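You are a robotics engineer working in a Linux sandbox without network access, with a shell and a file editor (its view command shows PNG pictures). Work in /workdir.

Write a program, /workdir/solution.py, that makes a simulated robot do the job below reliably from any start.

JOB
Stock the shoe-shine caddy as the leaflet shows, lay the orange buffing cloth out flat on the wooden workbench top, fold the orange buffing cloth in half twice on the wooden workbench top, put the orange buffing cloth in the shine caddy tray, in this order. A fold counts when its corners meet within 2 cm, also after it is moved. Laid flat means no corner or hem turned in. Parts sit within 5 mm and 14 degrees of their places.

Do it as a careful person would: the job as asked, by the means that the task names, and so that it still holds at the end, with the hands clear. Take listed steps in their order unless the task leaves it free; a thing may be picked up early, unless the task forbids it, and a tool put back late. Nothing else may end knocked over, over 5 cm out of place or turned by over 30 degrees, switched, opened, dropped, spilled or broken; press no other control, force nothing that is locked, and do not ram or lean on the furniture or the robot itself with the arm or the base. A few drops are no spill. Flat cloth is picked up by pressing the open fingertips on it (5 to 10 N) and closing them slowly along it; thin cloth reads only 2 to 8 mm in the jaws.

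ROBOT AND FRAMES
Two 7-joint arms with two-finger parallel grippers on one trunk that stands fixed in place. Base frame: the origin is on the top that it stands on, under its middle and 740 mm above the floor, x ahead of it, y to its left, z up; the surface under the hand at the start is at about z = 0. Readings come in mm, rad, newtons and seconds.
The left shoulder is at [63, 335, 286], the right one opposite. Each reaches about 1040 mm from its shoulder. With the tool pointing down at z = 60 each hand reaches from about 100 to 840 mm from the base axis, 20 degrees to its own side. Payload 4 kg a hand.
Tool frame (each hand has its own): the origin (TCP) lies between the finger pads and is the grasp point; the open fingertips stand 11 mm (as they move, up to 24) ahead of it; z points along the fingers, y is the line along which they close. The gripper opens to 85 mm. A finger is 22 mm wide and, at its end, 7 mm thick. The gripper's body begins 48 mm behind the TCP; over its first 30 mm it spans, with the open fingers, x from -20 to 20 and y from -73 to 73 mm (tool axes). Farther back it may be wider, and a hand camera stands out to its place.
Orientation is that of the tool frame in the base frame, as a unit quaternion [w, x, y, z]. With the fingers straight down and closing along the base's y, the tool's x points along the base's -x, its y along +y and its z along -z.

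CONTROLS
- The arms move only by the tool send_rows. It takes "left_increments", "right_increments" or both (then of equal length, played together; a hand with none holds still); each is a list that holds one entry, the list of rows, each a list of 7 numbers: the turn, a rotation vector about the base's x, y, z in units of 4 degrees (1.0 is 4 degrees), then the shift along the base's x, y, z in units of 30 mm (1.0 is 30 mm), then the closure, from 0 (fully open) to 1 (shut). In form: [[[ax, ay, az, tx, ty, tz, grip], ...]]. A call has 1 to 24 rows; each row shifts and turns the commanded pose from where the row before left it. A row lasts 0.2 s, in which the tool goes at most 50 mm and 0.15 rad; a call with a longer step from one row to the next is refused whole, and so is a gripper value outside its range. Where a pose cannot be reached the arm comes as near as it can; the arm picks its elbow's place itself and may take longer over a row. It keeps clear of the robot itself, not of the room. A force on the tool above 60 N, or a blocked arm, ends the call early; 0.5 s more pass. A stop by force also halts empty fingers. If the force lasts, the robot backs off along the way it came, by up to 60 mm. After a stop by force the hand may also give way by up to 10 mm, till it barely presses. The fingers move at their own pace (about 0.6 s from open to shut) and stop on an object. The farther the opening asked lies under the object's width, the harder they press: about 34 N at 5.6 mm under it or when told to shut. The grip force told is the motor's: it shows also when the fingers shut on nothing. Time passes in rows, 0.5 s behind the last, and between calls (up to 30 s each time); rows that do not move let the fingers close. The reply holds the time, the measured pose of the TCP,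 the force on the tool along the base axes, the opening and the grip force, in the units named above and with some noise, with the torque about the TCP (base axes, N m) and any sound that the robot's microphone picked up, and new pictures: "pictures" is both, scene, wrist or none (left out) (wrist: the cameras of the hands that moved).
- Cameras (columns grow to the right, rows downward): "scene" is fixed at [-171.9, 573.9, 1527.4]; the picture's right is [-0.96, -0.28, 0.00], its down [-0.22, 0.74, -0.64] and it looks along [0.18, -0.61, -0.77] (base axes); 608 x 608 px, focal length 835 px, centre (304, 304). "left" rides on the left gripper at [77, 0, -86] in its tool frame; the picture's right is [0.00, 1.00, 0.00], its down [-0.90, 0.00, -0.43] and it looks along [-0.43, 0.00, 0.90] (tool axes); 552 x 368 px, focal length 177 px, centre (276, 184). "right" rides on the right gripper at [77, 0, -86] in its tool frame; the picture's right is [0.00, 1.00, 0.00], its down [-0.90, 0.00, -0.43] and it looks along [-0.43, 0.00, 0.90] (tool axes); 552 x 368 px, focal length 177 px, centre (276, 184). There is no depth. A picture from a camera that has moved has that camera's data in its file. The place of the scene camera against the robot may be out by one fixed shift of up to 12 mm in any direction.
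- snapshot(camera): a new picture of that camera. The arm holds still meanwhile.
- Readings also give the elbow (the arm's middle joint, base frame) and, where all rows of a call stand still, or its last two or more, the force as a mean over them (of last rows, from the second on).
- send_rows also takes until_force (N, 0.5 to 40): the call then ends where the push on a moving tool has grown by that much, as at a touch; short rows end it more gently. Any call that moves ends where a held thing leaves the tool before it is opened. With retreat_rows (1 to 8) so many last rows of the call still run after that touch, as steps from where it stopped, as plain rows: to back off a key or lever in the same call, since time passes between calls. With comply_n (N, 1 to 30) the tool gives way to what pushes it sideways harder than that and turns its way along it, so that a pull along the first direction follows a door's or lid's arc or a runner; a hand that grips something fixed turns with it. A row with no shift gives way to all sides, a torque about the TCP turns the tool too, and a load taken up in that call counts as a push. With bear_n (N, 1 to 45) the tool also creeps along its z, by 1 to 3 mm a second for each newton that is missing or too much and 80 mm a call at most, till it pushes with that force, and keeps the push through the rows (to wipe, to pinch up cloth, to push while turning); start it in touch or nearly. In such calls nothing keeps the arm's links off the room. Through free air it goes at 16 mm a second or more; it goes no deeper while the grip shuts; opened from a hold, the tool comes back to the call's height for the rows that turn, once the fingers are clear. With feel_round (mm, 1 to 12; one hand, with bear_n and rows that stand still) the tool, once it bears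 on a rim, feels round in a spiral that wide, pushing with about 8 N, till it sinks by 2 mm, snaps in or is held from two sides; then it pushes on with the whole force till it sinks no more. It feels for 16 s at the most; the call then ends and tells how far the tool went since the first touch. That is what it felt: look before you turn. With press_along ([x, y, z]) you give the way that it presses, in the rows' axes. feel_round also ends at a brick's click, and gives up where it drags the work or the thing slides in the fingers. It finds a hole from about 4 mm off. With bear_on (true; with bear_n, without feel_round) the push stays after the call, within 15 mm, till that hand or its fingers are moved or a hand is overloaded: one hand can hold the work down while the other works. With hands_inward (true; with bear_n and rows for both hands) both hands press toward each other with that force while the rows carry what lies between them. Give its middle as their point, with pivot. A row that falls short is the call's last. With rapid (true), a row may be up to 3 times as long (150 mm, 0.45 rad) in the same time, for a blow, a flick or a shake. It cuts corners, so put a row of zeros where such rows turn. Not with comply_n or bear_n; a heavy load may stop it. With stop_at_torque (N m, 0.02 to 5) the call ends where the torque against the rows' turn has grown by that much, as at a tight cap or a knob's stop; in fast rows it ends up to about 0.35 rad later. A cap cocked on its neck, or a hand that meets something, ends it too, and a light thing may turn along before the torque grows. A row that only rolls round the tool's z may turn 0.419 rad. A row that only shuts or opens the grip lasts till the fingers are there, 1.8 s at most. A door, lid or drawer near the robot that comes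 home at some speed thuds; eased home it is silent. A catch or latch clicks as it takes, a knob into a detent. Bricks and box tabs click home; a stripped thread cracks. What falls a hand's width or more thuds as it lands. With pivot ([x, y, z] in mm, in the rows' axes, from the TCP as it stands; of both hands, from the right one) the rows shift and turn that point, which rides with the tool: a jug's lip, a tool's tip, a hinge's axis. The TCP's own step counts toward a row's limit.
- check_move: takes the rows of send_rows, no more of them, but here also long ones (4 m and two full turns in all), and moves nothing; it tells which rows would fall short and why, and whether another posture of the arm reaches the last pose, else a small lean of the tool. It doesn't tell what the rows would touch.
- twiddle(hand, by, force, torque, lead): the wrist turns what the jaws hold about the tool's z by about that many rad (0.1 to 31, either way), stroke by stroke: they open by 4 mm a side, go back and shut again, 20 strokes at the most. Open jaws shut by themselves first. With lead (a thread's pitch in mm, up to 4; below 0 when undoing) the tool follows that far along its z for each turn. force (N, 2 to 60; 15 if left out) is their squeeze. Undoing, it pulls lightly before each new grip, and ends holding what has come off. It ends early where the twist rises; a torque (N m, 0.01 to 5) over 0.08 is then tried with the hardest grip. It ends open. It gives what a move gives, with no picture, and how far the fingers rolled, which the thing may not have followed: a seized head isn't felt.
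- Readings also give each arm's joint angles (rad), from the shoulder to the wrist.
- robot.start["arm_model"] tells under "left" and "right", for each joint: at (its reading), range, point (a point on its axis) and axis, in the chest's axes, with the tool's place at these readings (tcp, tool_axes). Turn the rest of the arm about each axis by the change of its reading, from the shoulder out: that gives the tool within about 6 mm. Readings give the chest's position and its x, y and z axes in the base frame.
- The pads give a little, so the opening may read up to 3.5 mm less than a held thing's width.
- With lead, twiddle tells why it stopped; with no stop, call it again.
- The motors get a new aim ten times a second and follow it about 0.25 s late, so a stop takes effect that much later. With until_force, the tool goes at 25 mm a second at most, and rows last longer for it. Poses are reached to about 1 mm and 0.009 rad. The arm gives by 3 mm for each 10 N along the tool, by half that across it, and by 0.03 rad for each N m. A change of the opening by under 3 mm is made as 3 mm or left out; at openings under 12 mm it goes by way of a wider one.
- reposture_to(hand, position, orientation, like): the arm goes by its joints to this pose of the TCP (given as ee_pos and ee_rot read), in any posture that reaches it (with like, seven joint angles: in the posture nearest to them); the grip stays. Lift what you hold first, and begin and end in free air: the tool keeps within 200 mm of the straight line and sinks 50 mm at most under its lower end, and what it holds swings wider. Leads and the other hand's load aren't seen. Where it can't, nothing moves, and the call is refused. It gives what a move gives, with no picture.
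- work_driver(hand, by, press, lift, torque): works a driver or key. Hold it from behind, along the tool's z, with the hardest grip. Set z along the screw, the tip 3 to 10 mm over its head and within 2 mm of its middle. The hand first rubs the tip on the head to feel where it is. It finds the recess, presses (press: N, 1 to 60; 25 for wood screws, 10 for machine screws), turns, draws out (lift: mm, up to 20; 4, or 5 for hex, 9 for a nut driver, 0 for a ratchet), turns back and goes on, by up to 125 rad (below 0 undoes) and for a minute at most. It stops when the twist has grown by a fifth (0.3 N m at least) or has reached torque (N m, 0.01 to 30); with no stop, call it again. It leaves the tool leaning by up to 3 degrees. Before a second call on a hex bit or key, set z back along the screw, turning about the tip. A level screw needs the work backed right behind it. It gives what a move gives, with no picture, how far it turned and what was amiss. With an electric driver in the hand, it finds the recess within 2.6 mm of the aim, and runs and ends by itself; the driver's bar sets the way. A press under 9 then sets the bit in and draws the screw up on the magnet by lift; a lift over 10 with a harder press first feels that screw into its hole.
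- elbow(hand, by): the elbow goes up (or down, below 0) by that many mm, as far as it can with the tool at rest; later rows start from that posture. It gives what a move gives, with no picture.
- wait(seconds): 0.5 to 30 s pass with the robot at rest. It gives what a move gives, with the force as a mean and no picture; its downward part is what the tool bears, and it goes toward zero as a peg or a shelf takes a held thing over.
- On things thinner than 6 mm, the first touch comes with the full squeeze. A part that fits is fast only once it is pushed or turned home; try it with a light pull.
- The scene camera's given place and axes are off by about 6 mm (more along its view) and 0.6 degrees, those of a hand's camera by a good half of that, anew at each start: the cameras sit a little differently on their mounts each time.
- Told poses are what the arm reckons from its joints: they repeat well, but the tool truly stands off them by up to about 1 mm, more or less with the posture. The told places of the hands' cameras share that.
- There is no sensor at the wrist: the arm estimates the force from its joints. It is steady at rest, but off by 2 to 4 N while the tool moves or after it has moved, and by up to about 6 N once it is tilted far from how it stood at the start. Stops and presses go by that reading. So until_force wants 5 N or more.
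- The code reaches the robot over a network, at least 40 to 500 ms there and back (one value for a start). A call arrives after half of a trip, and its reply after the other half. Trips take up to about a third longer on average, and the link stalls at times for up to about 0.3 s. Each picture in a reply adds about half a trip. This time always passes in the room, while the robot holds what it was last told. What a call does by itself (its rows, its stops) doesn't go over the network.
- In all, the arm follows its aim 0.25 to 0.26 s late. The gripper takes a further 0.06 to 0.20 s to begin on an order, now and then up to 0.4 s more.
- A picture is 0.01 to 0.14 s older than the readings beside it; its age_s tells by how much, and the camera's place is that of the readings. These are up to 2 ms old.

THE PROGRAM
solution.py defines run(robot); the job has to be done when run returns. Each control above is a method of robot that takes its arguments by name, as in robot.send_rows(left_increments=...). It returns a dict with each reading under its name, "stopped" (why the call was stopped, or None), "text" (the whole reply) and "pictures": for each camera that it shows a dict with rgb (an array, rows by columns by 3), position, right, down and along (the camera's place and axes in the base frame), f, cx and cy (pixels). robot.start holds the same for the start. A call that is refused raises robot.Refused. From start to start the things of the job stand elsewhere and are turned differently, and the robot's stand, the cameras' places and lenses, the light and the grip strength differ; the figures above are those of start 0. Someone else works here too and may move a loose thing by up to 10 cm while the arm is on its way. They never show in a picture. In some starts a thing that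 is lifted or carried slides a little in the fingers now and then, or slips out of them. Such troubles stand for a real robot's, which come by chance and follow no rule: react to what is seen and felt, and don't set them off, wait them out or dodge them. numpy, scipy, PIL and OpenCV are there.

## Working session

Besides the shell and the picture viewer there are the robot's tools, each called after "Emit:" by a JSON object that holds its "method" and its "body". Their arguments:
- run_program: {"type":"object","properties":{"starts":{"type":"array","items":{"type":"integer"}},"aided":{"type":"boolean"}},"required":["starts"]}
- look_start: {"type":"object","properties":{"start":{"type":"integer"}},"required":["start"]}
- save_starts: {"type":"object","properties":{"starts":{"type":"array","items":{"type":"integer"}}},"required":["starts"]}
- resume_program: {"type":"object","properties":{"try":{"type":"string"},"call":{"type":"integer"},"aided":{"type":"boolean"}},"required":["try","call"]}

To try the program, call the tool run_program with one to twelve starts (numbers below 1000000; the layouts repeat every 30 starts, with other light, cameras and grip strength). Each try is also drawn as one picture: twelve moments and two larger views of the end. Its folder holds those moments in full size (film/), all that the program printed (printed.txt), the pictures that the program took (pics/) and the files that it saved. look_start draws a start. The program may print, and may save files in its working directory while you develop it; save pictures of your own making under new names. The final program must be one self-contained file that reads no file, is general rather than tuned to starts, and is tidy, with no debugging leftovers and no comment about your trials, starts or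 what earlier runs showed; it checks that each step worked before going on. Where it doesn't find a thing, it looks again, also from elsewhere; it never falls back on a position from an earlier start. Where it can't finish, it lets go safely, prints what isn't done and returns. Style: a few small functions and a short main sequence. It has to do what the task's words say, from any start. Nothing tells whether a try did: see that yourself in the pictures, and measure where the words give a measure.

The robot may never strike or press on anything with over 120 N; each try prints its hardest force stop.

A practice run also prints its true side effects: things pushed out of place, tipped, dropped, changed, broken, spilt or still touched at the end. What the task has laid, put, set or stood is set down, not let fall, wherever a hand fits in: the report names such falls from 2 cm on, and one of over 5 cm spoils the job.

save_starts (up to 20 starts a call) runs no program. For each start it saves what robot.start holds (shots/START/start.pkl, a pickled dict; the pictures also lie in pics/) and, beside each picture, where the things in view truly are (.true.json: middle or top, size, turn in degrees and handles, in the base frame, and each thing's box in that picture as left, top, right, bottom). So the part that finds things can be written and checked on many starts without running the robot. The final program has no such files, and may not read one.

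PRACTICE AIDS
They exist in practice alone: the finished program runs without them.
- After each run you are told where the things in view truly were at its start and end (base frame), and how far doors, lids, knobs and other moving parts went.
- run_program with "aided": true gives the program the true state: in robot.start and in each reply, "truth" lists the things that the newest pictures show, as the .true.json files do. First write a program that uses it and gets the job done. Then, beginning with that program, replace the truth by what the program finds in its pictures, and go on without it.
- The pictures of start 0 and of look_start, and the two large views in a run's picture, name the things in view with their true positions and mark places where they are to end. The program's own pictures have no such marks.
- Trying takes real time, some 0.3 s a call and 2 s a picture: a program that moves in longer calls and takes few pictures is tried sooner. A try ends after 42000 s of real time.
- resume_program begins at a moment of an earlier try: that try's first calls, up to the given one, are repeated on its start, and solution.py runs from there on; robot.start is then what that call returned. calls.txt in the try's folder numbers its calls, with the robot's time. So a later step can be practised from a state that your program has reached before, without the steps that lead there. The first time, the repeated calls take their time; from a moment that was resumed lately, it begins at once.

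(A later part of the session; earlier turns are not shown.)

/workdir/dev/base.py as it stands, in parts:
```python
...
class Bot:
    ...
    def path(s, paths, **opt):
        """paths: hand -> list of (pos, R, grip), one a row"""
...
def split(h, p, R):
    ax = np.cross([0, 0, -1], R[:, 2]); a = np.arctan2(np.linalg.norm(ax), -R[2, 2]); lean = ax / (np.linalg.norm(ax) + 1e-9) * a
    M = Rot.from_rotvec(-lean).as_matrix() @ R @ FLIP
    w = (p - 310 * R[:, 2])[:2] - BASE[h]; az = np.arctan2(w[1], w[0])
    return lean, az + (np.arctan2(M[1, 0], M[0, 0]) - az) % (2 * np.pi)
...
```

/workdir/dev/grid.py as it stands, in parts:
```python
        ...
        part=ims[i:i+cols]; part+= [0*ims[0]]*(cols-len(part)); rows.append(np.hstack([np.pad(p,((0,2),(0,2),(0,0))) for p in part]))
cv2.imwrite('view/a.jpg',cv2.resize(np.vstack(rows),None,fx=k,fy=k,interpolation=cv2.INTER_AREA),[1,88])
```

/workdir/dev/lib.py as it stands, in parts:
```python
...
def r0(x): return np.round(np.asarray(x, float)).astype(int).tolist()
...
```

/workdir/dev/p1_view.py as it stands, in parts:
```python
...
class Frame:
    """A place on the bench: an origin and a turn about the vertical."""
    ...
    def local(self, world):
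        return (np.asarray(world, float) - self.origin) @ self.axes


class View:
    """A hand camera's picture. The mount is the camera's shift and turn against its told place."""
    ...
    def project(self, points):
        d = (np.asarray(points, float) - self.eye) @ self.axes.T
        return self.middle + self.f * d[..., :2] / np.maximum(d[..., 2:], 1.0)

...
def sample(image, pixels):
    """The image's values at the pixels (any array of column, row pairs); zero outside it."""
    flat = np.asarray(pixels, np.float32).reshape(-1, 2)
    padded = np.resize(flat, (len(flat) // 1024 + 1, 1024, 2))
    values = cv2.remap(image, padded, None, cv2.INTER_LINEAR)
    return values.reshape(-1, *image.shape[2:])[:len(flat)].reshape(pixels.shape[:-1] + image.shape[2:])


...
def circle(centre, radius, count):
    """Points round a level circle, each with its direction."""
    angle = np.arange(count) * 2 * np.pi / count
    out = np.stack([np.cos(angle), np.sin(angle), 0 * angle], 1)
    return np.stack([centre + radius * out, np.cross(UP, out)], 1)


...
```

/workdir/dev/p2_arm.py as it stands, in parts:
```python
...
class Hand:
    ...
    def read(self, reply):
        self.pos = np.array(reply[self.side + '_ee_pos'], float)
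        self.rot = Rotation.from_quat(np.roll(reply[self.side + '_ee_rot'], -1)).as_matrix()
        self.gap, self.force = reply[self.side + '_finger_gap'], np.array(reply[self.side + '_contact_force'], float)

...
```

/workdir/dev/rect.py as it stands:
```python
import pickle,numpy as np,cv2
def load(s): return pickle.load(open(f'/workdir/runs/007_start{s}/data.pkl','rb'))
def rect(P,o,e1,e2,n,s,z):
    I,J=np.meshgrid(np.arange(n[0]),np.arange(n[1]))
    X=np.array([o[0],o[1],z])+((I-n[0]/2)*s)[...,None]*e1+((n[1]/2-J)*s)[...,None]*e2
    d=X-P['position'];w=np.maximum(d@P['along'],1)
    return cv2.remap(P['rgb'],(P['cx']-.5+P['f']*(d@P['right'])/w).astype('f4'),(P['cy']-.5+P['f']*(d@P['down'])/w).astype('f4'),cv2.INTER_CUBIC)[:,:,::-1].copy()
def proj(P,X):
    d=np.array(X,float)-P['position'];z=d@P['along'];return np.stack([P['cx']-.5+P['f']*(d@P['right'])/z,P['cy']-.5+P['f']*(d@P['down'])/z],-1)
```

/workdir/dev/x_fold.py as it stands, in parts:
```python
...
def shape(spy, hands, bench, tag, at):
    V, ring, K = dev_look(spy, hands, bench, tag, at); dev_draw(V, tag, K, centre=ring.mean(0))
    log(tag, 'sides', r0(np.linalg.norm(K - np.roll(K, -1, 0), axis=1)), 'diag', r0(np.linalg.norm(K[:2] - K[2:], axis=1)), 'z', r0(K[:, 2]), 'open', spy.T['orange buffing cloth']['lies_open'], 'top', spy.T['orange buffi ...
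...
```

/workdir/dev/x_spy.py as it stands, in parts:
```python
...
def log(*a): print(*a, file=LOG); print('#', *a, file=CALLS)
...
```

```bash
cd /workdir; cat > /tmp/a1.py <<'E'
import sys; sys.path.insert(0,'dev')
from lib import *
import pickle,glob,re
for d in sorted(glob.glob('runs/039_start*')):
    D=pickle.load(open(d+'/data.pkl','rb'))[0]; D=[x for x in D if x['tag']=='flat']
    L=open(d+'/log.txt').read().split('\n'); car=[]
    for l in L:
        m=re.match(r'\s+carry (hem)? ?t(\d+) (\w+) lane \[(-?\d+), (-?\d+)\] (-?\d+) .*gaps (\[.*?\])',l)
        if m: car.append((int(m[2]),m[1],m[3],Frame(int(m[4]),int(m[5]),np.radians(int(m[6]))),m[7]))
    for a,b in zip(D,D[1:]):
        c=[x for x in car if a['t']<x[0]<b['t']]
        if not c or len(c[0][2])<2 or b['open']<0.72: continue
        dep=lambda x:np.array([cv2.pointPolygonTest(x['ring'][:,:2].astype(np.float32),tuple(map(float,k[:2])),True) for k in x['K']])
        K=c[0][3].local(b['K']); o=np.argsort(K[:,0])
        print(d[-2:],c[0][0],c[0][1] or 'tip',c[0][4],a['open'],'->',b['open'],'trail',r0(dep(a)[o[:2]]),'>',r0(dep(b)[o[:2]]),'x',r0(K[o[:2],0]),'z',r0(K[o[:2],2]),' held',r0(dep(a)[o[2:]]),'>',r0(dep(b)[o[2:]]),r0(K[o[2:]]))
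E
python3 /tmp/a1.py
```

```text
t0 723 tip [2.4, 3.6] 0.54 -> 0.8 trail [-6, 36] > [-4, 42] x [-224, -156] z [4, 11]  held [5, -9] > [13, -4] [[9, 139, 1], [33, -133, 13]]
t0 786 hem [8.3, 2.7] 0.8 -> 0.82 trail [-4, 42] > [-2, 44] x [-244, -167] z [4, 10]  held [13, -4] > [15, -8] [[-6, 129, 1], [28, -136, 9]]
t0 940 tip [3.2, 2.4] 0.35 -> 0.75 trail [4, 17] > [-2, -9] x [-241, -145] z [1, 1]  held [33, -5] > [38, -5] [[-29, -115, 10], [32, 153, 4]]
t0 1098 tip [2.0, 3.2] 0.58 -> 0.73 trail [6, 29] > [-2, 27] x [-249, -136] z [1, 1]  held [32, -3] > [23, -3] [[-22, -125, 35], [25, 151, 1]]
t1 150 tip [2.3, 2.3] 0.52 -> 0.84 trail [75, -8] > [-4, 36] x [-264, -133] z [1, 1]  held [29, -3] > [14, -6] [[-26, 134, 1], [22, -156, 1]]
t1 228 tip [2.9, 2.3] 0.84 -> 0.94 trail [36, 14] > [-4, -3] x [-286, -269] z [1, 1]  held [-6, -4] > [-6, -3] [[17, 132, 15], [21, -143, 6]]
t1 290 tip [2.3, 2.3] 0.94 -> 0.85 trail [-3, -6] > [-1, 1] x [-234, -210] z [1, 2]  held [-4, -3] > [-7, -7] [[15, 145, 1], [30, -141, 1]]
t1 351 hem [3.6, 3.6] 0.85 -> 0.8 trail [-7, -7] > [-3, 2] x [-231, -209] z [1, 1]  held [1, -1] > [2, 10] [[-21, 142, 1], [-20, -127, 1]]
t1 406 hem [2.0, 4.3] 0.8 -> 0.81 trail [2, -3] > [3, -4] x [-222, -221] z [1, 1]  held [2, 10] > [5, 1] [[-25, 136, 5], [-16, -148, 1]]
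t1 465 hem [2.0, 5.6] 0.81 -> 0.82 trail [3, -4] > [3, -4] x [-231, -220] z [1, 1]  held [5, 1] > [0, 9] [[-23, 145, 1], [-16, -127, 1]]
t1 520 hem [2.0, 3.2] 0.82 -> 0.84 trail [3, -4] > [-4, -6] x [-259, -257] z [1, 1]  held [0, 9] > [30, 12] [[-49, 110, 4], [-15, -121, 1]]
t1 580 hem [2.0, 0.0] 0.84 -> 0.85 trail [12, 30] > [21, 30] x [-314, -280] z [1, 3]  held [-4, -6] > [-7, -5] [[-68, -143, 8], [-65, 129, 1]]
t1 988 tip [2.0, 4.0] 0.7 -> 0.78 trail [6, 8] > [-4, 25] x [-272, -227] z [1, 1]  held [-3, 1] > [-12, -5] [[9, 125, 5], [33, -93, 1]]
t1 1050 hem [2.3, 2.0] 0.78 -> 0.88 trail [25, -5] > [25, -1] x [-240, -224] z [1, 1]  held [-4, -12] > [-7, -4] [[7, 145, 2], [28, -142, 1]]
t1 1171 hem [2.0, 2.3] 0.88 -> 0.87 trail [-2, 25] > [1, 26] x [-254, -236] z [1, 1]  held [-5, -5] > [-6, -6] [[10, 149, 1], [19, -135, 1]]
14 254 tip [2.3, 1.9] 0.42 -> 0.77 trail [-1, -1] > [-2, -3] x [-269, -211] z [7, 2]  held [-3, -8] > [16, -4] [[-38, -98, 5], [11, 152, 10]]
14 322 hem [2.3, 2.3] 0.77 -> 0.94 trail [-3, 16] > [0, 5] x [-274, -248] z [8, 19]  held [-2, -4] > [-8, -4] [[14, 146, 2], [27, -130, 7]]
14 497 hem [1.9, 1.5] 0.96 -> 0.98 trail [4, -2] > [-1, -4] x [-288, -274] z [16, 18]  held [0, -7] > [-5, -5] [[20, 141, 8], [21, -144, 1]]
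14 569 hem [1.5, 1.5] 0.98 -> 0.96 trail [-5, -4] > [-3, 1] x [-262, -261] z [1, 16]  held [-1, -5] > [4, -1] [[-12, 139, 1], [24, -163, 10]]
14 650 tip [6.5, 0.0] 0.96 -> 0.92 trail [1, -3] > [1, -3] x [-260, -242] z [16, 1]  held [4, -1] > [3, 3] [[-3, 132, 1], [23, -159, 16]]
14 707 hem [1.9, 1.9] 0.92 -> 0.96 trail [3, 3] > [-2, -7] x [-279, -269] z [12, 1]  held [-3, 1] > [-6, 8] [[-5, 154, 1], [10, -140, 26]]
14 778 tip [1.5, 2.7] 0.96 -> 0.93 trail [8, -6] > [2, -4] x [-250, -238] z [10, 1]  held [-7, -2] > [5, 1] [[3, 147, 1], [26, -146, 18]]
14 857 tip [2.7, 1.9] 0.93 -> 0.9 trail [5, 2] > [-5, 0] x [-280, -269] z [6, 7]  held [-4, 1] > [27, 4] [[-39, -120, 1], [11, 126, 21]]
14 946 tip [8.0, 0.0] 0.9 -> 0.9 trail [4, 27] > [3, 25] x [-374, -210] z [19, 1]  held [-5, 0] > [-4, 0] [[-102, -162, 2], [17, 91, 12]]
14 993 hem [2.3, 2.3] 0.9 -> 0.92 trail [3, 25] > [-2, 20] x [-288, -245] z [16, 1]  held [0, -4] > [-4, -4] [[11, 138, 1], [12, -144, 1]]
14 1070 tip [2.7, 1.9] 0.92 -> 0.91 trail [-4, -4] > [-4, -4] x [-274, -236] z [1, 2]  held [20, -2] > [20, 1] [[13, -113, 1], [17, 137, 19]]
14 1147 hem [2.3, 2.3] 0.91 -> 0.96 trail [1, 20] > [-1, 18] x [-287, -268] z [17, 1]  held [-4, -4] > [-5, -4] [[1, -148, 1], [12, 129, 4]]
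14 1234 tip [8.0, 3.0] 0.96 -> 0.87 trail [-1, -5] > [-2, -2] x [-246, -238] z [15, 1]  held [18, -4] > [18, -6] [[-21, 144, 1], [34, -130, 6]]
16 230 tip [4.0, 2.3] 0.49 -> 0.74 trail [-10, 0] > [-2, -1] x [-237, -215] z [6, 3]  held [-1, -1] > [15, -6] [[-17, -100, 39], [6, 136, 1]]
16 1120 tip [2.9, 3.2] 0.5 -> 0.83 trail [1, 5] > [1, -3] x [-280, -205] z [16, 1]  held [6, -6] > [13, -6] [[6, -120, 9], [24, 134, 6]]
16 1192 tip [2.9, 1.2] 0.83 -> 0.85 trail [-6, 13] > [-6, 20] x [-303, -208] z [5, 9]  held [1, -3] > [2, 0] [[-8, -142, 9], [47, 113, 10]]
16 1252 hem [2.0, 1.6] 0.85 -> 0.92 trail [0, 20] > [-1, -1] x [-262, -259] z [6, 1]  held [2, -6] > [-2, -6] [[11, 156, 11], [30, -150, 2]]
18 1179 tip [2.6, 2.3] 0.37 -> 0.83 trail [27, 15] > [-5, 25] x [-249, -172] z [1, 1]  held [30, -7] > [44, -6] [[-19, -103, 12], [31, 150, 3]]
18 1265 tip [2.0, 0.0] 0.83 -> 0.88 trail [-5, 25] > [-6, 30] x [-251, -166] z [1, 1]  held [44, -6] > [47, -2] [[-21, -98, 1], [27, 171, 5]]
19 458 tip [3.2, 3.6] 0.37 -> 0.88 trail [-2, 44] > [-6, 39] x [-262, -188] z [3, 1]  held [2, -6] > [6, -10] [[2, -141, 1], [28, 140, 10]]
19 532 hem [2.4, 2.4] 0.88 -> 0.9 trail [39, -10] > [0, 4] x [-289, -232] z [1, 1]  held [6, -6] > [7, -8] [[-3, 140, 1], [15, -124, 4]]
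19 612 tip [2.8, 2.0] 0.9 -> 0.72 trail [4, 0] > [-4, 1] x [-234, -179] z [10, 7]  held [-8, 7] > [4, 2] [[-19, 126, 3], [6, -145, 1]]
19 864 tip [10.0, 2.8] 0.33 -> 0.86 trail [21, -4] > [-5, -5] x [-273, -262] z [10, 4]  held [-5, 3] > [2, 17] [[-18, 138, 21], [-18, -134, 3]]
19 933 hem [2.0, 2.0] 0.86 -> 0.83 trail [17, -5] > [12, -5] x [-261, -254] z [14, 3]  held [-5, 2] > [11, 3] [[-6, 109, 1], [12, -116, 21]]
19 1002 hem [2.4, 0.0] 0.83 -> 0.8 trail [3, 12] > [1, 17] x [-274, -228] z [18, 37]  held [11, -5] > [11, -4] [[-40, -132, 1], [4, 124, 1]]
19 1054 tip [8.0, 3.2] 0.8 -> 0.74 trail [-4, 11] > [0, 4] x [-253, -184] z [10, 18]  held [17, 1] > [-2, -7] [[-2, 136, 14], [19, -147, 12]]
19 1128 tip [2.4, 2.0] 0.74 -> 0.73 trail [-2, -7] > [-1, -6] x [-252, -191] z [10, 6]  held [0, 4] > [2, -1] [[-6, 108, 14], [15, -133, 18]]
20 758 tip [1.6, 3.2] 0.46 -> 0.75 trail [-7, 8] > [0, 8] x [-253, -172] z [16, 15]  held [-6, -7] > [10, -3] [[-54, 150, 15], [2, -151, 16]]
20 830 tip [2.8, 2.0] 0.75 -> 0.74 trail [10, -3] > [-2, -4] x [-221, -221] z [1, 5]  held [0, 8] > [-5, 5] [[23, 127, 1], [30, -120, 27]]
23 581 tip [2.4, 2.8] 0.52 -> 0.81 trail [-31, 48] > [-7, 21] x [-218, -207] z [7, 1]  held [20, -7] > [12, -6] [[8, 124, 1], [26, -155, 1]]
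23 642 tip [2.1, 2.4] 0.81 -> 0.86 trail [12, -6] > [-2, -4] x [-232, -218] z [1, 1]  held [21, -7] > [20, -7] [[16, 120, 1], [24, -148, 1]]
23 709 tip [2.8, 2.1] 0.86 -> 0.8 trail [20, -4] > [19, -3] x [-262, -223] z [1, 4]  held [-2, -7] > [-1, -7] [[-18, -137, 1], [22, 127, 4]]
23 783 tip [2.1, 2.4] 0.8 -> 0.85 trail [-1, -3] > [-5, -3] x [-252, -227] z [1, 1]  held [19, -7] > [16, -6] [[-31, 143, 1], [28, -151, 6]]
23 848 hem [2.4, 1.0] 0.85 -> 0.95 trail [-6, 16] > [-5, 19] x [-279, -246] z [5, 1]  held [-5, -3] > [7, -6] [[7, 133, 1], [11, -159, 1]]
23 917 tip [2.1, 8.4] 0.95 -> 0.86 trail [7, -6] > [-1, -6] x [-262, -240] z [1, 1]  held [19, -5] > [5, -4] [[-23, 159, 1], [25, -140, 5]]
26 257 tip [2.1, 2.5] 0.71 -> 0.73 trail [57, -10] > [-5, -3] x [-232, -228] z [1, 3]  held [-6, -2] > [-1, -6] [[-10, -158, 11], [-2, 110, 1]]
26 522 tip [2.5, 2.1] 0.31 -> 0.83 trail [1, -4] > [-3, -2] x [-254, -248] z [1, 1]  held [-3, -3] > [-4, -5] [[0, 128, 2], [31, -131, 10]]
26 728 tip [9.1, 2.5] 0.69 -> 0.72 trail [-14, -3] > [-3, -5] x [-250, -206] z [5, 1]  held [2, -5] > [3, -6] [[1, 133, 19], [2, -124, 5]]
26 1181 tip [1.5, 2.9] 0.38 -> 0.74 trail [-10, 31] > [-2, 1] x [-234, -214] z [5, 16]  held [5, -5] > [8, -6] [[-42, 130, 2], [-10, -155, 2]]
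26 1253 tip [0.0, 3.2] 0.74 -> 0.73 trail [-2, 1] > [-4, 0] x [-243, -187] z [4, 14]  held [8, -6] > [7, -7] [[-45, 130, 2], [-11, -151, 14]]
t3 604 tip [2.3, 2.3] 0.66 -> 0.92 trail [-3, 0] > [-4, -2] x [-263, -257] z [1, 14]  held [-4, -5] > [-6, -3] [[21, 150, 8], [23, -130, 5]]
t3 663 hem [1.7, 2.3] 0.92 -> 0.96 trail [-2, -3] > [-1, -1] x [-293, -280] z [15, 6]  held [-4, -6] > [-3, -3] [[18, 124, 1], [29, -144, 5]]
t5 816 tip [4.3, 2.6] 0.31 -> 0.83 trail [-5, 41] > [-6, -3] x [-278, -249] z [1, 2]  held [36, -2] > [34, -3] [[-29, -97, 1], [16, 95, 1]]
t5 896 tip [3.6, 1.7] 0.83 -> 0.81 trail [-3, -3] > [-4, -4] x [-260, -222] z [1, 1]  held [34, -6] > [29, -3] [[-33, 119, 10], [25, -115, 1]]
t5 964 hem [2.3, 2.0] 0.81 -> 0.94 trail [29, -4] > [-3, -5] x [-284, -274] z [1, 3]  held [-3, -4] > [-2, -5] [[13, 148, 2], [29, -138, 1]]
t5 1040 tip [8.2, 0.0] 0.94 -> 0.93 trail [-3, -5] > [-3, -4] x [-287, -270] z [1, 4]  held [-2, -5] > [-2, -6] [[21, 132, 2], [33, -136, 7]]
t5 1081 hem [2.3, 2.3] 0.93 -> 0.94 trail [-2, -3] > [-2, 3] x [-272, -219] z [1, 1]  held [-6, -4] > [-4, -6] [[15, 162, 1], [24, -144, 2]]
t5 1157 tip [2.0, 0.0] 0.94 -> 0.92 trail [3, -6] > [4, -6] x [-416, -283] z [1, 2]  held [-2, -4] > [-2, -4] [[-198, 197, 1], [-37, -11, 2]]
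t5 1208 tip [4.0, 2.0] 0.92 -> 0.92 trail [-2, 4] > [-4, -2] x [-266, -228] z [1, 1]  held [-4, -6] > [-2, -5] [[17, 141, 1], [30, -146, 5]]
```

```bash
cd /workdir; cat > /tmp/a2.py <<'E'
import sys; sys.path.insert(0,'dev')
from lib import *
import pickle,glob,re
ims=[]
for s in (1,14,23):
    P=pickle.load(open(f'runs/039_start{s}/data.pkl','rb')); D=[x for x in P[0] if x['tag']=='flat' and x['open']>0.79]
    row=[]
    for x in D:
        dep=np.array([cv2.pointPolygonTest(x['ring'][:,:2].astype(np.float32),tuple(map(float,k[:2])),True) for k in x['K']])
        if dep.max()>14 and len(row)<7:
            K=x['K'][dep.argmax()]; V=View(*x['views'][0],P[1]); n=200;k=0.7
            I,J=np.meshgrid(np.arange(n),np.arange(n)); X=np.stack([K[0]+(n/2-J)*k,K[1]+(n/2-I)*k,I*0+2],-1)
            im=sample(V.picture['rgb'],V.project(X))[:,:,::-1].copy(); im=np.clip((im-im.mean((0,1)))*2+im.mean((0,1)),0,255).astype(np.uint8); cv2.circle(im,(100,100),2,(255,0,0),-1); cv2.putText(im,f'{s} t{x["t"]:.0f} c{dep.argmax()} z{K[2]:.0f}',(3,14),0,.5,(255,255,255),1); row.append(im)
    ims.append(np.hstack(row+[0*row[0]]*(7-len(row))))
cv2.imwrite('view/a.jpg',np.vstack(ims))
E
python3 /tmp/a2.py
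```

```text
(no output)
```

View /workdir/view/a.jpg

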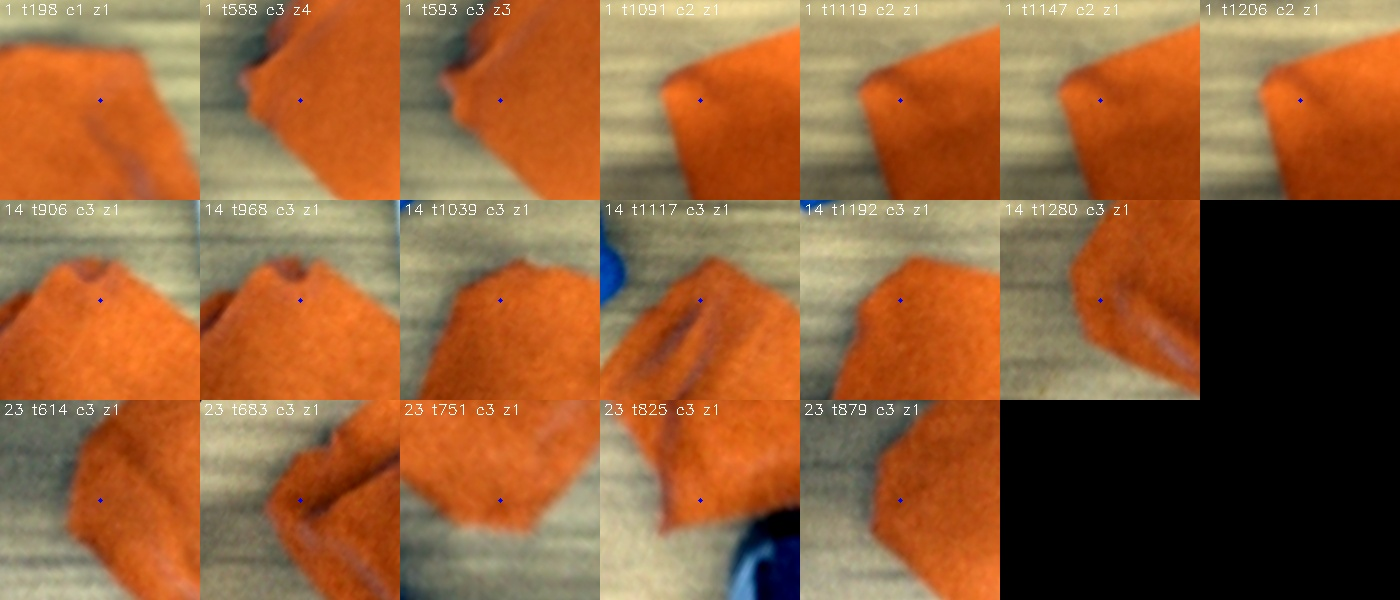

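```bash
cd /workdir; cat > /tmp/a3.py <<'E'
import json,glob,numpy as np,itertools,pickle
ds=[];seen=set()
def use(t):
    P={tuple(p) for p in t['corners']+t['own_corners']}
    key=tuple(sorted(P))
    if key in seen: return
    seen.add(key)
    for a,b in itertools.combinations(P,2):
        d=np.linalg.norm(np.subtract(a,b))
        if d<70: ds.append(round(d))
for f in glob.glob('shots/*/pics/*scene.true.json'):
    J=json.load(open(f)); J=J if isinstance(J,list) else J['things']
    for t in J:
        if 'buffing' in t['name'] and 'own_corners' in t: use(t)
print(len(seen)); print(sorted(ds))
E
python3 /tmp/a3.py; ls runs/039_start3/pics | tail -22
```

```text
30
[15, 15, 15, 15, 23, 25, 27, 28, 28, 28, 29, 31, 32, 37, 39, 41, 42, 42, 42, 43, 43, 43, 43, 44, 45, 45, 47, 48, 49, 51, 51, 52, 52, 52, 52, 53, 53, 53, 53, 53, 53, 54, 54, 54, 54, 55, 55, 56, 56, 57, 57, 57, 57, 57, 58, 58, 58, 59, 59, 60, 60, 60, 60, 60, 61, 61, 61, 62, 62, 62, 63, 64, 65, 65, 65, 66, 67, 67, 67, 68, 69, 70, 70, 70]ls: cannot access 'runs/039_start3/pics': No such file or directory
```

```bash
cd /workdir; cat > /tmp/a4.py <<'E'
import sys; sys.path.insert(0,'dev')
from lib import *
import pickle,glob
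P=pickle.load(open('runs/039_start3/data.pkl','rb')); D=[x for x in P[0] if x['tag'] in('p1','p2')]
ims=[cv2.resize(x['views'][0][0]['rgb'][:260,:,::-1],None,fx=2.4,fy=2.4,interpolation=cv2.INTER_CUBIC) for x in D]
cv2.imwrite('view/a.jpg',np.vstack(ims))
E
python3 /tmp/a4.py; ls runs | tr '\n' ' ' | cut -c1-1500
```

```text
003_start0 004_start0 005_start0 006_start0 007_start1 007_start12 007_start14 007_start16 007_start18 007_start2 007_start20 007_start22 007_start23 007_start26 007_start3 007_start6 008_start12 009_start12 010_start0 010_start1 010_start3 011_start0 011_start1 011_start3 012_start0 012_start1 012_start3 012_start4 012_start5 012_start7 013_start0 014_start0 015_start0 016_start0 017_start0 018_start0 019_start0 020_start0 021_start0 022_start0 023_start0 024_start0 025_start0 026_start0 027_start0 028_start0 029_start0 030_start0 031_start0 032_start0 033_start0 034_start0 035_start0 036_start0 037_start1 037_start14 037_start16 037_start18 037_start20 037_start23 037_start26 037_start3 038_start0 038_start1 038_start12 038_start14 038_start18 038_start2 038_start23 038_start25 038_start29 038_start3 038_start6 038_start8 039_start0 039_start1 039_start14 039_start16 039_start18 039_start19 039_start20 039_start23 039_start26 039_start3 039_start5 039_start8 040_start12 040_start24 040_start26 040_start29 040_start40 
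```

View /workdir/view/a.jpg

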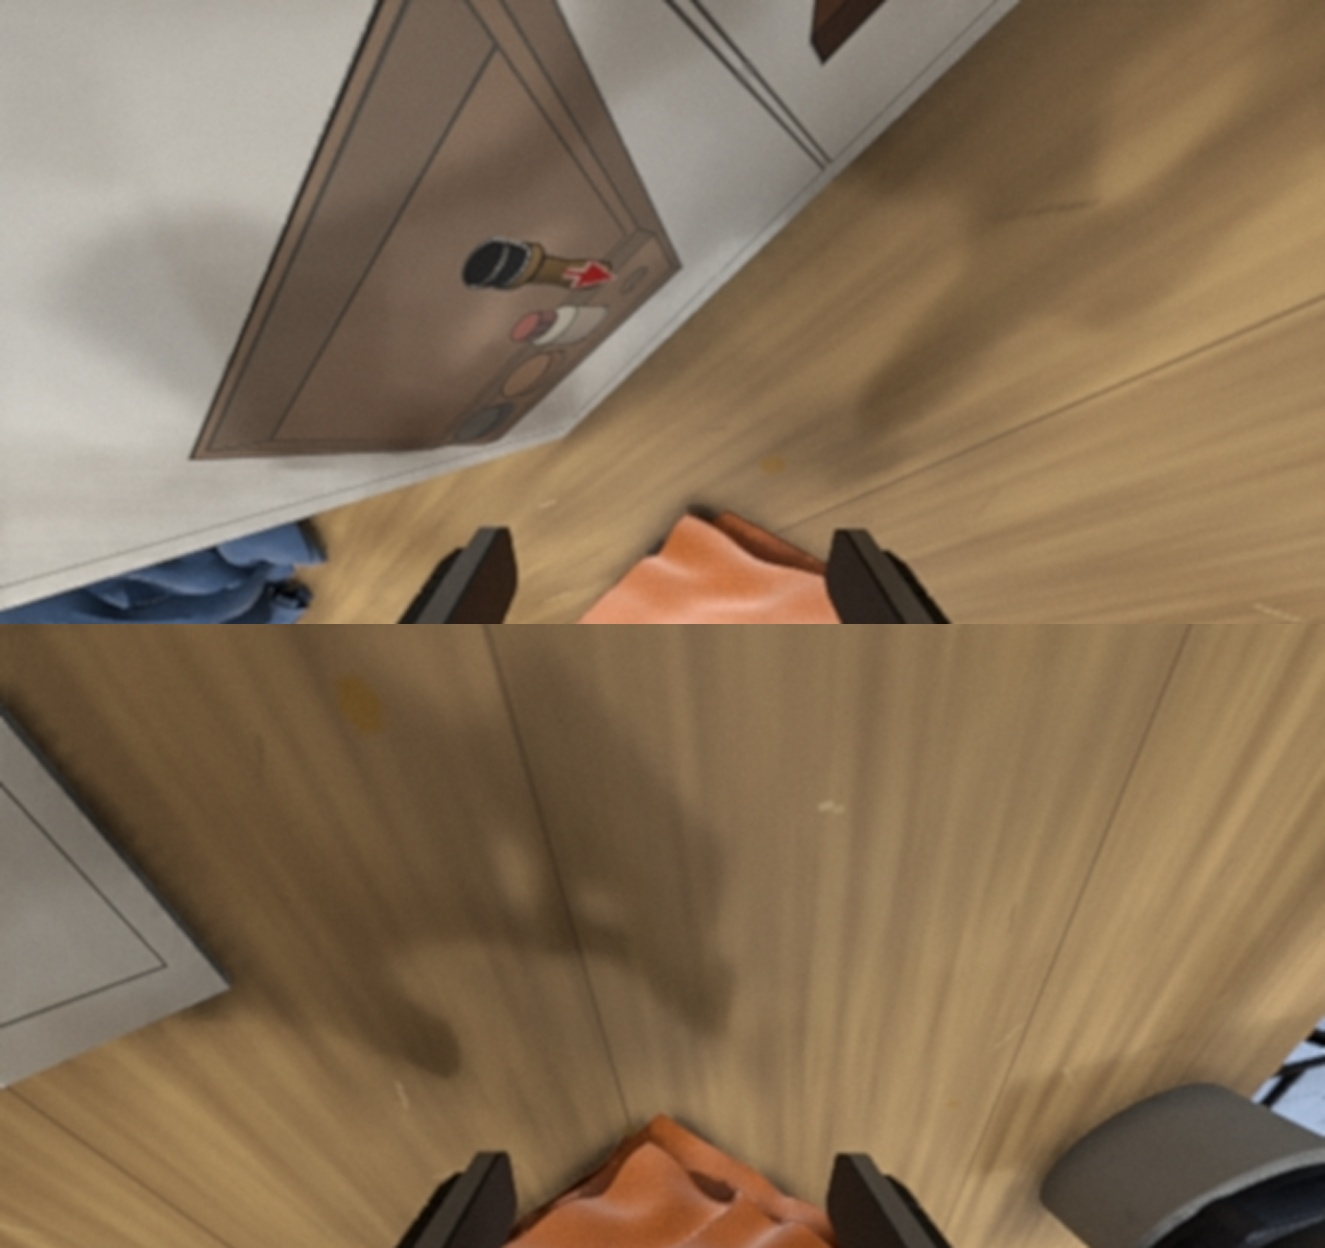

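```bash
cd /workdir; grep -H "hang\|laid" runs/037_*/log.txt runs/039_start3/log.txt runs/03[0-6]_*/log.txt | cut -c6-200 | head -30
```

```text
039_start3/log.txt:    hang [[-6, -149, -143], [-1, 143, -144], [17, 144, -139], [17, -140, -142]] gaps [2.3, 2.3] 294
039_start3/log.txt:    hang [[7, -63, -116], [-43, -33, -115], [-21, -50, -123], [-11, -41, -117]] gaps [4.0] 59
039_start3/log.txt:    laid [[-105, -71, -6], [-113, -70, 5], [-121, -70, -4], [-113, -61, -4]] gaps [4.4] 17
039_start3/log.txt:    hang [[40, -55, -127], [-3, -65, -101], [-131, 43, -180], [-61, 91, -187]] gaps [2.3] 204
033_start0/log.txt:base 1 hang [[147, 30, -137], [18, 66, -130], [-8, 78, -135], [149, -10, -137]] laid [[-28, 45, 1], [-133, 48, 1], [-138, 63, 3], [-32, -10, 1]] spread 129 gap 2.4
033_start0/log.txt:drag 1 hang [[123, 47, -137], [35, 65, -132], [6, 80, -135], [151, -68, -137]] laid [[-52, 54, 1], [-121, 56, 4], [-127, 77, 28], [-50, -48, 1]] spread 150 gap 2.4
033_start0/log.txt:slope 1 hang [[172, 10, -137], [16, 64, -129], [-16, 81, -133], [138, -70, -137]] laid [[-27, 5, 1], [-131, 50, 17], [-133, 74, 1], [-88, -52, 1]] spread 134 gap 2.4
033_start0/log.txt:base -1 hang [[-24, -17, -137], [54, -53, -120], [47, -74, -129], [29, 39, -137]] laid [[-230, -19, 1], [-123, -43, 8], [-38, -67, 1], [-189, 82, 1]] spread 212 gap 2.4
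033_start0/log.txt:drag -1 hang [[-26, -21, -137], [49, -56, -125], [32, -75, -133], [50, 54, -136]] laid [[-239, -37, 1], [-137, -58, 3], [-130, -87, 5], [-184, 121, 1]] spread 215 gap 2.4
033_start0/log.txt:slope -1 hang [[46, -72, -137], [34, -54, -132], [19, -74, -137], [23, 86, -137]] laid [[-215, -57, 1], [-133, -70, 6], [-124, -92, 5], [-186, 128, 1]] spread 229 gap 2.4
034_start0/log.txt:base 1 hang [[154, -9, -134], [45, 65, -117], [-6, 79, -133], [25, -40, -129]] laid [[-53, -3, 1], [-104, 45, 1], [-122, 92, 5], [-188, -36, 11]] spread 144 gap 2.0
034_start0/log.txt:drag 1 hang [[153, -44, -134], [40, 53, -109], [-16, 82, -132], [26, -43, -124]] laid [[-102, -41, 2], [-135, 62, 1], [-125, 92, 8], [-219, -65, 11]] spread 183 gap 2.0
034_start0/log.txt:slope 1 hang [[157, -52, -136], [45, 56, -118], [-22, 81, -131], [35, -59, -129]] laid [[-81, -43, 1], [-134, 60, 1], [-123, 94, 8], [-211, -64, 11]] spread 180 gap 2.0
034_start0/log.txt:base -1 hang [[7, 44, -135], [-21, -48, -136], [-12, -76, -132], [129, 39, -127]] laid [[-208, 41, 4], [-124, -61, 28], [-113, -97, 6], [-77, 44, 2]] spread 167 gap 2.0
034_start0/log.txt:drag -1 hang [[81, 73, -134], [-6, -52, -137], [-8, -77, -134], [145, 42, -131]] laid [[-177, 84, 3], [-131, -62, 23], [-117, -99, 5], [-106, 61, 1]] spread 192 gap 2.0
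034_start0/log.txt:slope -1 hang [[95, 70, -137], [-9, -53, -137], [-10, -81, -131], [131, 53, -107]] laid [[-160, 71, 1], [-128, -64, 24], [-112, -102, 6], [-104, 66, 1]] spread 180 gap 2.0
```

```bash
cd /workdir; cat > dev/chain.py <<'E'
import numpy as np,cv2
def sim(rows,z0,L=290,tau=0.09,damp=0.5,mu=0.4):
    n=10; l=L/n; dt=0.002; P=np.c_[np.zeros(n+1),z0-l*np.arange(n+1)]; V=0*P
    way=np.cumsum(np.r_[[[0,z0]],rows],0); a=b=way[0].astype(float); out=[]; touch=None
    for i in range(int((len(rows)*.2+.8)/dt)):
        t=i*dt; aim=np.array([np.interp(t,np.arange(len(way))*.2,way[:,k]) for k in (0,1)])
        a=a+(aim-a)*dt/tau; b=b+(a-b)*dt/tau
        V[:,1]-=9810*dt; V*=1-damp*dt; Q=P+V*dt; Q[0]=b
        if touch is None and Q[-1,1]<0: d=P[-2]-P[-1]; touch=(round(t,2),'x',round(b[0]),'hem',round(P[-1,0]),'tilt',round(np.degrees(np.arctan2(d[0],d[1]))),'v',V[-1].round())
        pen=np.zeros(n+1)
        for _ in range(2):
            d=Q[1:]-Q[:-1]; ln=np.linalg.norm(d,axis=1); u=d/ln[:,None]; A=2*np.eye(n); A[0,0]=1; c=-(u[1:]*u[:-1]).sum(1); A+=np.diag(c,1)+np.diag(c,-1)
            f=np.linalg.solve(A,ln-l)[:,None]*u; Q[1:]-=f; Q[1:-1]+=f[1:]; pen+=np.maximum(-Q[:,1],0); Q[:,1]=np.maximum(Q[:,1],0)
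        dx=Q[:,0]-P[:,0]; Q[:,0]-=np.clip(dx,-mu*pen,mu*pen); V=(Q-P)/dt; P=Q
        if i%40==0: out.append(P.copy())
    return out,touch
if __name__=='__main__':
    ims=[]
    for rows in ([[48,0],[46,-15],[38,-30],[35,-35],[35,-35],[35,-35],[35,-35],[35,-35],[30,-35],[20,-30]],
                 [[90,0],[90,-50],[70,-80],[55,-70],[35,-50],[20,-30]],
                 [[120,-10],[110,-90],[70,-90],[40,-50],[20,-30]],
                 [[-50,0],[-50,0],[90,0],[90,-70],[70,-80],[55,-60],[35,-40],[20,-20]]):
        row=[]
        for L in (300,275,240):
            for tau in (0.05,0.11):
                out,t=sim(np.array(rows,float),315,L,tau); print(rows[0],L,tau,t)
            im=np.full((340,480,3),255,np.uint8)
            for P in out: cv2.polylines(im,[(P*[1,-1]+[110,330]).astype(np.int32)],False,(0,0,0))
            row.append(im)
        ims.append(np.hstack(row))
    cv2.imwrite('view/a.jpg',cv2.resize(np.vstack(ims),None,fx=.7,fy=.7,interpolation=cv2.INTER_AREA))
E
python3 dev/chain.py
```

```text
[48, 0] 300 0.05 (0.49, 'x', 92, 'hem', 64, 'tilt', 6, 'v', array([ 579., -175.]))
[48, 0] 300 0.11 (0.57, 'x', 83, 'hem', 62, 'tilt', 4, 'v', array([ 422., -135.]))
[48, 0] 275 0.05 (0.67, 'x', 127, 'hem', 158, 'tilt', -7, 'v', array([ 336., -164.]))
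[48, 0] 275 0.11 (0.77, 'x', 122, 'hem', 144, 'tilt', -6, 'v', array([ 309., -158.]))
[48, 0] 240 0.05 (0.88, 'x', 163, 'hem', 186, 'tilt', -10, 'v', array([ -30., -210.]))
[48, 0] 240 0.11 (0.99, 'x', 161, 'hem', 172, 'tilt', -6, 'v', array([ -18., -199.]))
[90, 0] 300 0.05 (0.43, 'x', 151, 'hem', 56, 'tilt', 44, 'v', array([ 749., -438.]))
[90, 0] 300 0.11 (0.48, 'x', 121, 'hem', 45, 'tilt', 24, 'v', array([ 543., -268.]))
[90, 0] 275 0.05 (0.48, 'x', 169, 'hem', 108, 'tilt', 18, 'v', array([1012., -507.]))
[90, 0] 275 0.11 (0.55, 'x', 151, 'hem', 105, 'tilt', 11, 'v', array([ 754., -356.]))
[90, 0] 240 0.05 (0.56, 'x', 201, 'hem', 211, 'tilt', -11, 'v', array([ 924., -369.]))
[90, 0] 240 0.11 (0.66, 'x', 191, 'hem', 200, 'tilt', -3, 'v', array([ 750., -333.]))
[120, -10] 300 0.05 (0.4, 'x', 177, 'hem', 43, 'tilt', 66, 'v', array([ 704., -460.]))
[120, -10] 300 0.11 (0.42, 'x', 127, 'hem', 24, 'tilt', 35, 'v', array([ 424., -250.]))
[120, -10] 275 0.05 (0.43, 'x', 195, 'hem', 82, 'tilt', 59, 'v', array([ 964., -775.]))
[120, -10] 275 0.11 (0.49, 'x', 160, 'hem', 72, 'tilt', 30, 'v', array([ 768., -473.]))
[120, -10] 240 0.05 (0.47, 'x', 211, 'hem', 142, 'tilt', 25, 'v', array([1333., -795.]))
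[120, -10] 240 0.11 (0.55, 'x', 189, 'hem', 146, 'tilt', 12, 'v', array([ 991., -503.]))
[-50, 0] 300 0.05 (0.88, 'x', 70, 'hem', -85, 'tilt', 54, 'v', array([1065., -936.]))
[-50, 0] 300 0.11 (0.92, 'x', 39, 'hem', -91, 'tilt', 35, 'v', array([ 705., -480.]))
[-50, 0] 275 0.05 (0.89, 'x', 77, 'hem', -44, 'tilt', 35, 'v', array([1312., -934.]))
[-50, 0] 275 0.11 (0.96, 'x', 54, 'hem', -42, 'tilt', 26, 'v', array([ 937., -559.]))
[-50, 0] 240 0.05 (0.92, 'x', 87, 'hem', 33, 'tilt', 14, 'v', array([1575., -701.]))
[-50, 0] 240 0.11 (1.01, 'x', 75, 'hem', 47, 'tilt', 8, 'v', array([1173., -454.]))
```

```bash
cd /workdir; cat > /tmp/c2.py <<'E'
import sys; sys.path.insert(0,'dev')
from chain import *
ims=[]
for rows in ([[130,-25],[105,-100],[60,-90],[35,-45],[20,-20]],[[100,-40],[90,-90],[70,-80],[50,-50],[30,-20]],[[70,-25],[70,-70],[70,-70],[60,-60],[45,-40],[25,-15]]):
    row=[]
    for L,tau in ((300,.05),(300,.11),(260,.08)):
        out,t=sim(np.array(rows,float),315,L,tau); print(rows[0],L,tau,t,'end',out[-1][[0,-1],0].round())
        im=np.full((340,480,3),255,np.uint8)
        for P in out: cv2.polylines(im,[(P*[1,-1]+[60,330]).astype(np.int32)],False,(0,0,0))
        row.append(im)
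    ims.append(np.hstack(row))
cv2.imwrite('view/a.jpg',cv2.resize(np.vstack(ims),None,fx=.7,fy=.7,interpolation=cv2.INTER_AREA))
E
python3 /tmp/c2.py
```

```text
[130, -25] 300 0.05 (0.36, 'x', 164, 'hem', 22, 'tilt', 61, 'v', array([ 523., -255.])) end [350. 125.]
[130, -25] 300 0.11 (0.36, 'x', 103, 'hem', 7, 'tilt', 24, 'v', array([ 181., -153.])) end [350. 104.]
[130, -25] 260 0.08 (0.45, 'x', 179, 'hem', 80, 'tilt', 46, 'v', array([ 912., -677.])) end [350. 171.]
[100, -40] 300 0.05 (0.2, 'x', 54, 'hem', 0, 'tilt', 0, 'v', array([   0., -123.])) end [340.  59.]
[100, -40] 300 0.11 (0.26, 'x', 45, 'hem', 0, 'tilt', 2, 'v', array([   5., -142.])) end [340.  50.]
[100, -40] 260 0.08 (0.42, 'x', 128, 'hem', 40, 'tilt', 42, 'v', array([ 599., -468.])) end [340. 109.]
[70, -25] 300 0.05 (0.25, 'x', 54, 'hem', 0, 'tilt', 2, 'v', array([   6., -141.])) end [340.  52.]
[70, -25] 300 0.11 (0.31, 'x', 43, 'hem', 1, 'tilt', 5, 'v', array([  24., -143.])) end [340.  50.]
[70, -25] 260 0.08 (0.45, 'x', 104, 'hem', 46, 'tilt', 23, 'v', array([ 565., -397.])) end [340.  92.]
```

View /workdir/view/a.jpg

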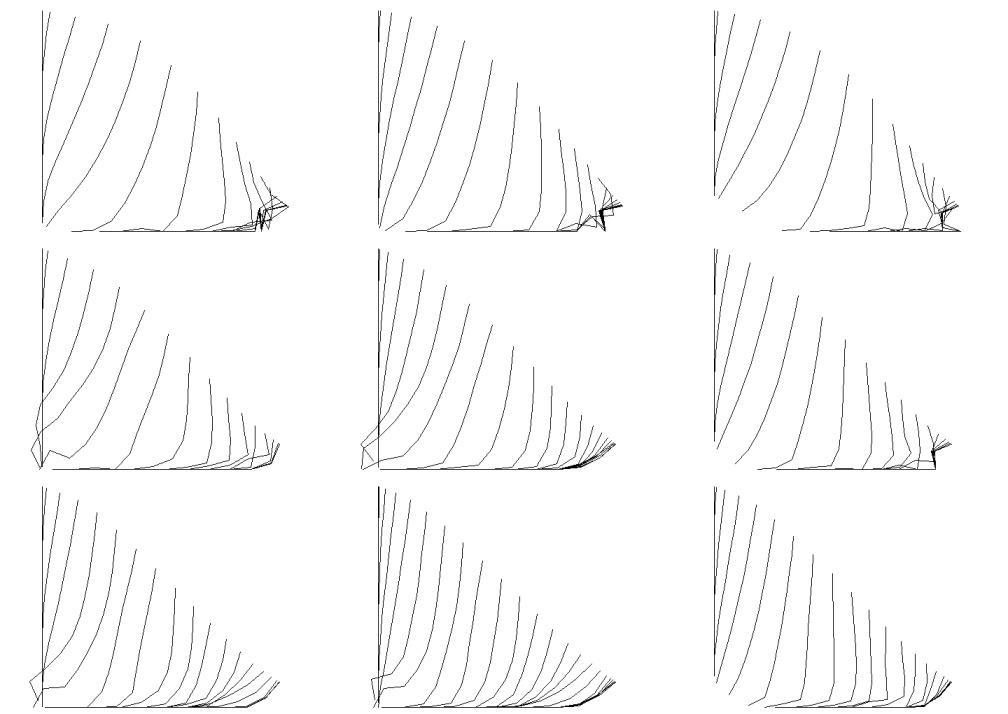

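```bash
cd /workdir; cat > dev/chain2.py <<'E'
import numpy as np,cv2,sys
sys.path.insert(0,'dev')
from chain import sim
def batch(way,L,tau,damp,mu=0.4):
    B=len(way); n=8; l=(L/n)[:,None]; dt=0.004; P=np.stack([way[:,:1,0]+0*l*np.arange(n+1),way[:,:1,1]-l*np.arange(n+1)],-1); V=0*P
    a=b=way[:,0].copy(); tilt=np.full(B,np.nan); K=way.shape[1]-1; idx=np.arange(n); over=np.zeros(B); back=np.zeros(B)
    for i in range(int((K*.2+.6)/dt)):
        s=min(i*dt/.2,K-1e-6); k=int(s); aim=way[:,k]+(s-k)*(way[:,k+1]-way[:,k])
        a=a+(aim-a)*dt/tau[:,None]; b=b+(a-b)*dt/tau[:,None]
        V[...,1]-=9810*dt; V*=1-damp[:,None,None]*dt; Q=P+V*dt; Q[:,0]=b
        d=P[:,-2]-P[:,-1]; ang=np.degrees(np.arctan2(d[:,0],d[:,1])); new=np.isnan(tilt)&(Q[...,1].min(1)<0); tilt[new]=ang[new]; over=np.maximum(over,abs(ang))
        pen=np.zeros((B,n+1))
        for _ in range(2):
            d=Q[:,1:]-Q[:,:-1]; ln=np.linalg.norm(d,axis=-1); u=d/ln[...,None]; A=np.zeros((B,n,n)); A[:,idx,idx]=2; A[:,0,0]=1; c=-(u[:,1:]*u[:,:-1]).sum(-1); A[:,idx[1:],idx[:-1]]=c; A[:,idx[:-1],idx[1:]]=c
            f=np.linalg.solve(A,(ln-l)[...,None])*u; Q[:,1:]-=f; Q[:,1:-1]+=f[:,1:]; pen+=np.maximum(-Q[...,1],0); Q[...,1]=np.maximum(Q[...,1],0)
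        Q[...,0]-=np.clip(Q[...,0]-P[...,0],-mu*pen,mu*pen); V=(Q-P)/dt; P=Q; back=np.minimum(back,P[:,-1,0])
    return tilt,L-np.linalg.norm(P[:,0]-P[:,-1],axis=1),over,back
CASES=np.array([(L,t,d) for L in (305,265) for t in (.05,.11) for d in (.3,2.5)])
def ways(X):
    W=np.zeros((len(X),10,2)); W[:,:-1,0]=X[:,:9]; W[:,:,1]=325; W[:,4:-1,1]=X[:,9:]; W[:,-1]=[-25,30]; return W
def cost(X):
    W=ways(X); m=len(CASES); t,slack,over,back=(v.reshape(-1,m) for v in batch(np.repeat(W,m,0),*np.tile(CASES,(len(X),1)).T))
    step=np.linalg.norm(np.diff(W,axis=1),axis=-1)
    return (np.maximum(60-np.nan_to_num(t),0)**2/30+np.maximum(slack-12,0)**2/30+np.maximum(over-110,0)+np.maximum(-back-380,0)*.3).mean(1)+np.maximum(step-float(sys.argv[1]),0).sum(1)+np.maximum(-W[...,0].min(1)-340,0)+np.maximum(W[...,0].max(1)+20,0)+0.01*abs(np.diff(W,2,axis=1)).sum((1,2)),t,slack
rng=np.random.default_rng(0); mu=np.array([-150,-230,-310,-310,-260,-190,-130,-80,-45,300,200,120,70,45.]); C=np.eye(14)*30**2
for it in range(22):
    X=rng.multivariate_normal(mu,C,100); c,t,s=cost(X); o=np.argsort(c)[:16]; D=X[o]-mu; C=.6*C+.4*D.T@D/16; mu=X[o].mean(0)
c,t,s=cost(mu[None]); W=ways(mu[None])[0]; print(c,t.round(),s.round()); print(W.round().astype(int).tolist())
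E
timeout 500 python3 dev/chain2.py 110 & timeout 500 python3 dev/chain2.py 80; wait
```

```text
[14.63859821] [[102.  77.  57.  35.  85.  70.  39.  36.]] [[ 8. 10.  7.  6. 11.  9. 15.  6.]]
[[-172, 325], [-190, 325], [-239, 325], [-322, 325], [-216, 311], [-200, 206], [-164, 111], [-108, 84], [-59, 54], [-25, 30]]
[31.20313211] [[75. 61. 42. 32. 46. 42. 16. 18.]] [[ 8.  7.  6.  6.  7.  9. 28. 12.]]
[[-183, 325], [-234, 325], [-312, 325], [-237, 325], [-237, 244], [-229, 166], [-170, 137], [-108, 109], [-53, 79], [-25, 30]]
```

```bash
cd /workdir; cp dev/p5_cloth.py dev/old_p5d.py; cat dev/lib.py; cat > /tmp/a5.py <<'E'
import sys; sys.path.insert(0,'dev')
from lib import *
import pickle,glob
rows=[]
for s in (3,0,18,19,20):
    P=pickle.load(open(f'runs/039_start{s}/data.pkl','rb')); x=P[0][-1]; V=View(*x['views'][0],P[1]); t=V.tones-P[2]
    g=lambda a,lo,hi: cv2.applyColorMap(np.clip((a-lo)/(hi-lo)*255,0,255).astype(np.uint8),cv2.COLORMAP_JET)
    rows.append(np.hstack([a[40:330,100:500] for a in (V.picture['rgb'][:,:,::-1],g(t[...,0],0,.5),g(t[...,1],-.4,.4),g(t[...,0]+t[...,1]*.6,-.2,.6))]))
cv2.imwrite('view/a.jpg',cv2.resize(np.vstack(rows),None,fx=.7,fy=.7,interpolation=cv2.INTER_AREA))
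E
python3 /tmp/a5.py
```

```text
import pickle, sys, os
_src = ''.join(open(f'/workdir/dev/{p}.py').read() for p in ('p0_head','p1_view','p2_arm','p3_find','p4_stock','p4b_leaflet','p5_cloth'))
exec(_src)
def r0(x): return np.round(np.asarray(x, float)).astype(int).tolist()
def r1(x): return np.round(np.asarray(x, float), 1).tolist()
def note(*a): pass
import glob, json
from rect import load
class Stub:
    def __init__(s, n): s.start = pickle.load(open(f'/workdir/shots/{n}/start.pkl', 'rb'))
def truth_of(n):
    T = {}
    for f in glob.glob(f'/workdir/shots/{n}/pics/*.true.json'):
        t = json.load(open(f)); T.update({x['name']: x for x in (t if isinstance(t, list) else t.get('things'))})
    return T
def frame_of(t): return Frame(*t['centre'][:2], np.radians(t['yaw']))
LAYOUT_B = (2, 6, 12, 22, 24, 29)
def bench_of(n):
    m = n if n in (1,2,3,6,12,14,16,18,20,22,23,26) else 2 if n in LAYOUT_B else 1
    D, T = load(m); hands = [Hand(Stub(n), s) for s in ('left', 'right')]
    v = [View(d['pic'], d['pos'], d['rot'] if np.shape(d['rot']) == (3, 3) else Rotation.from_quat(np.roll(d['rot'], -1)).as_matrix(), 85, np.zeros(6)) for d in D if d['side'] == 'right']
    return hands, Bench(hands, v, wood_tone(v), frame_of(T['wooden shine caddy']), frame_of(truth_of(n)['caddy leaflet']))
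```

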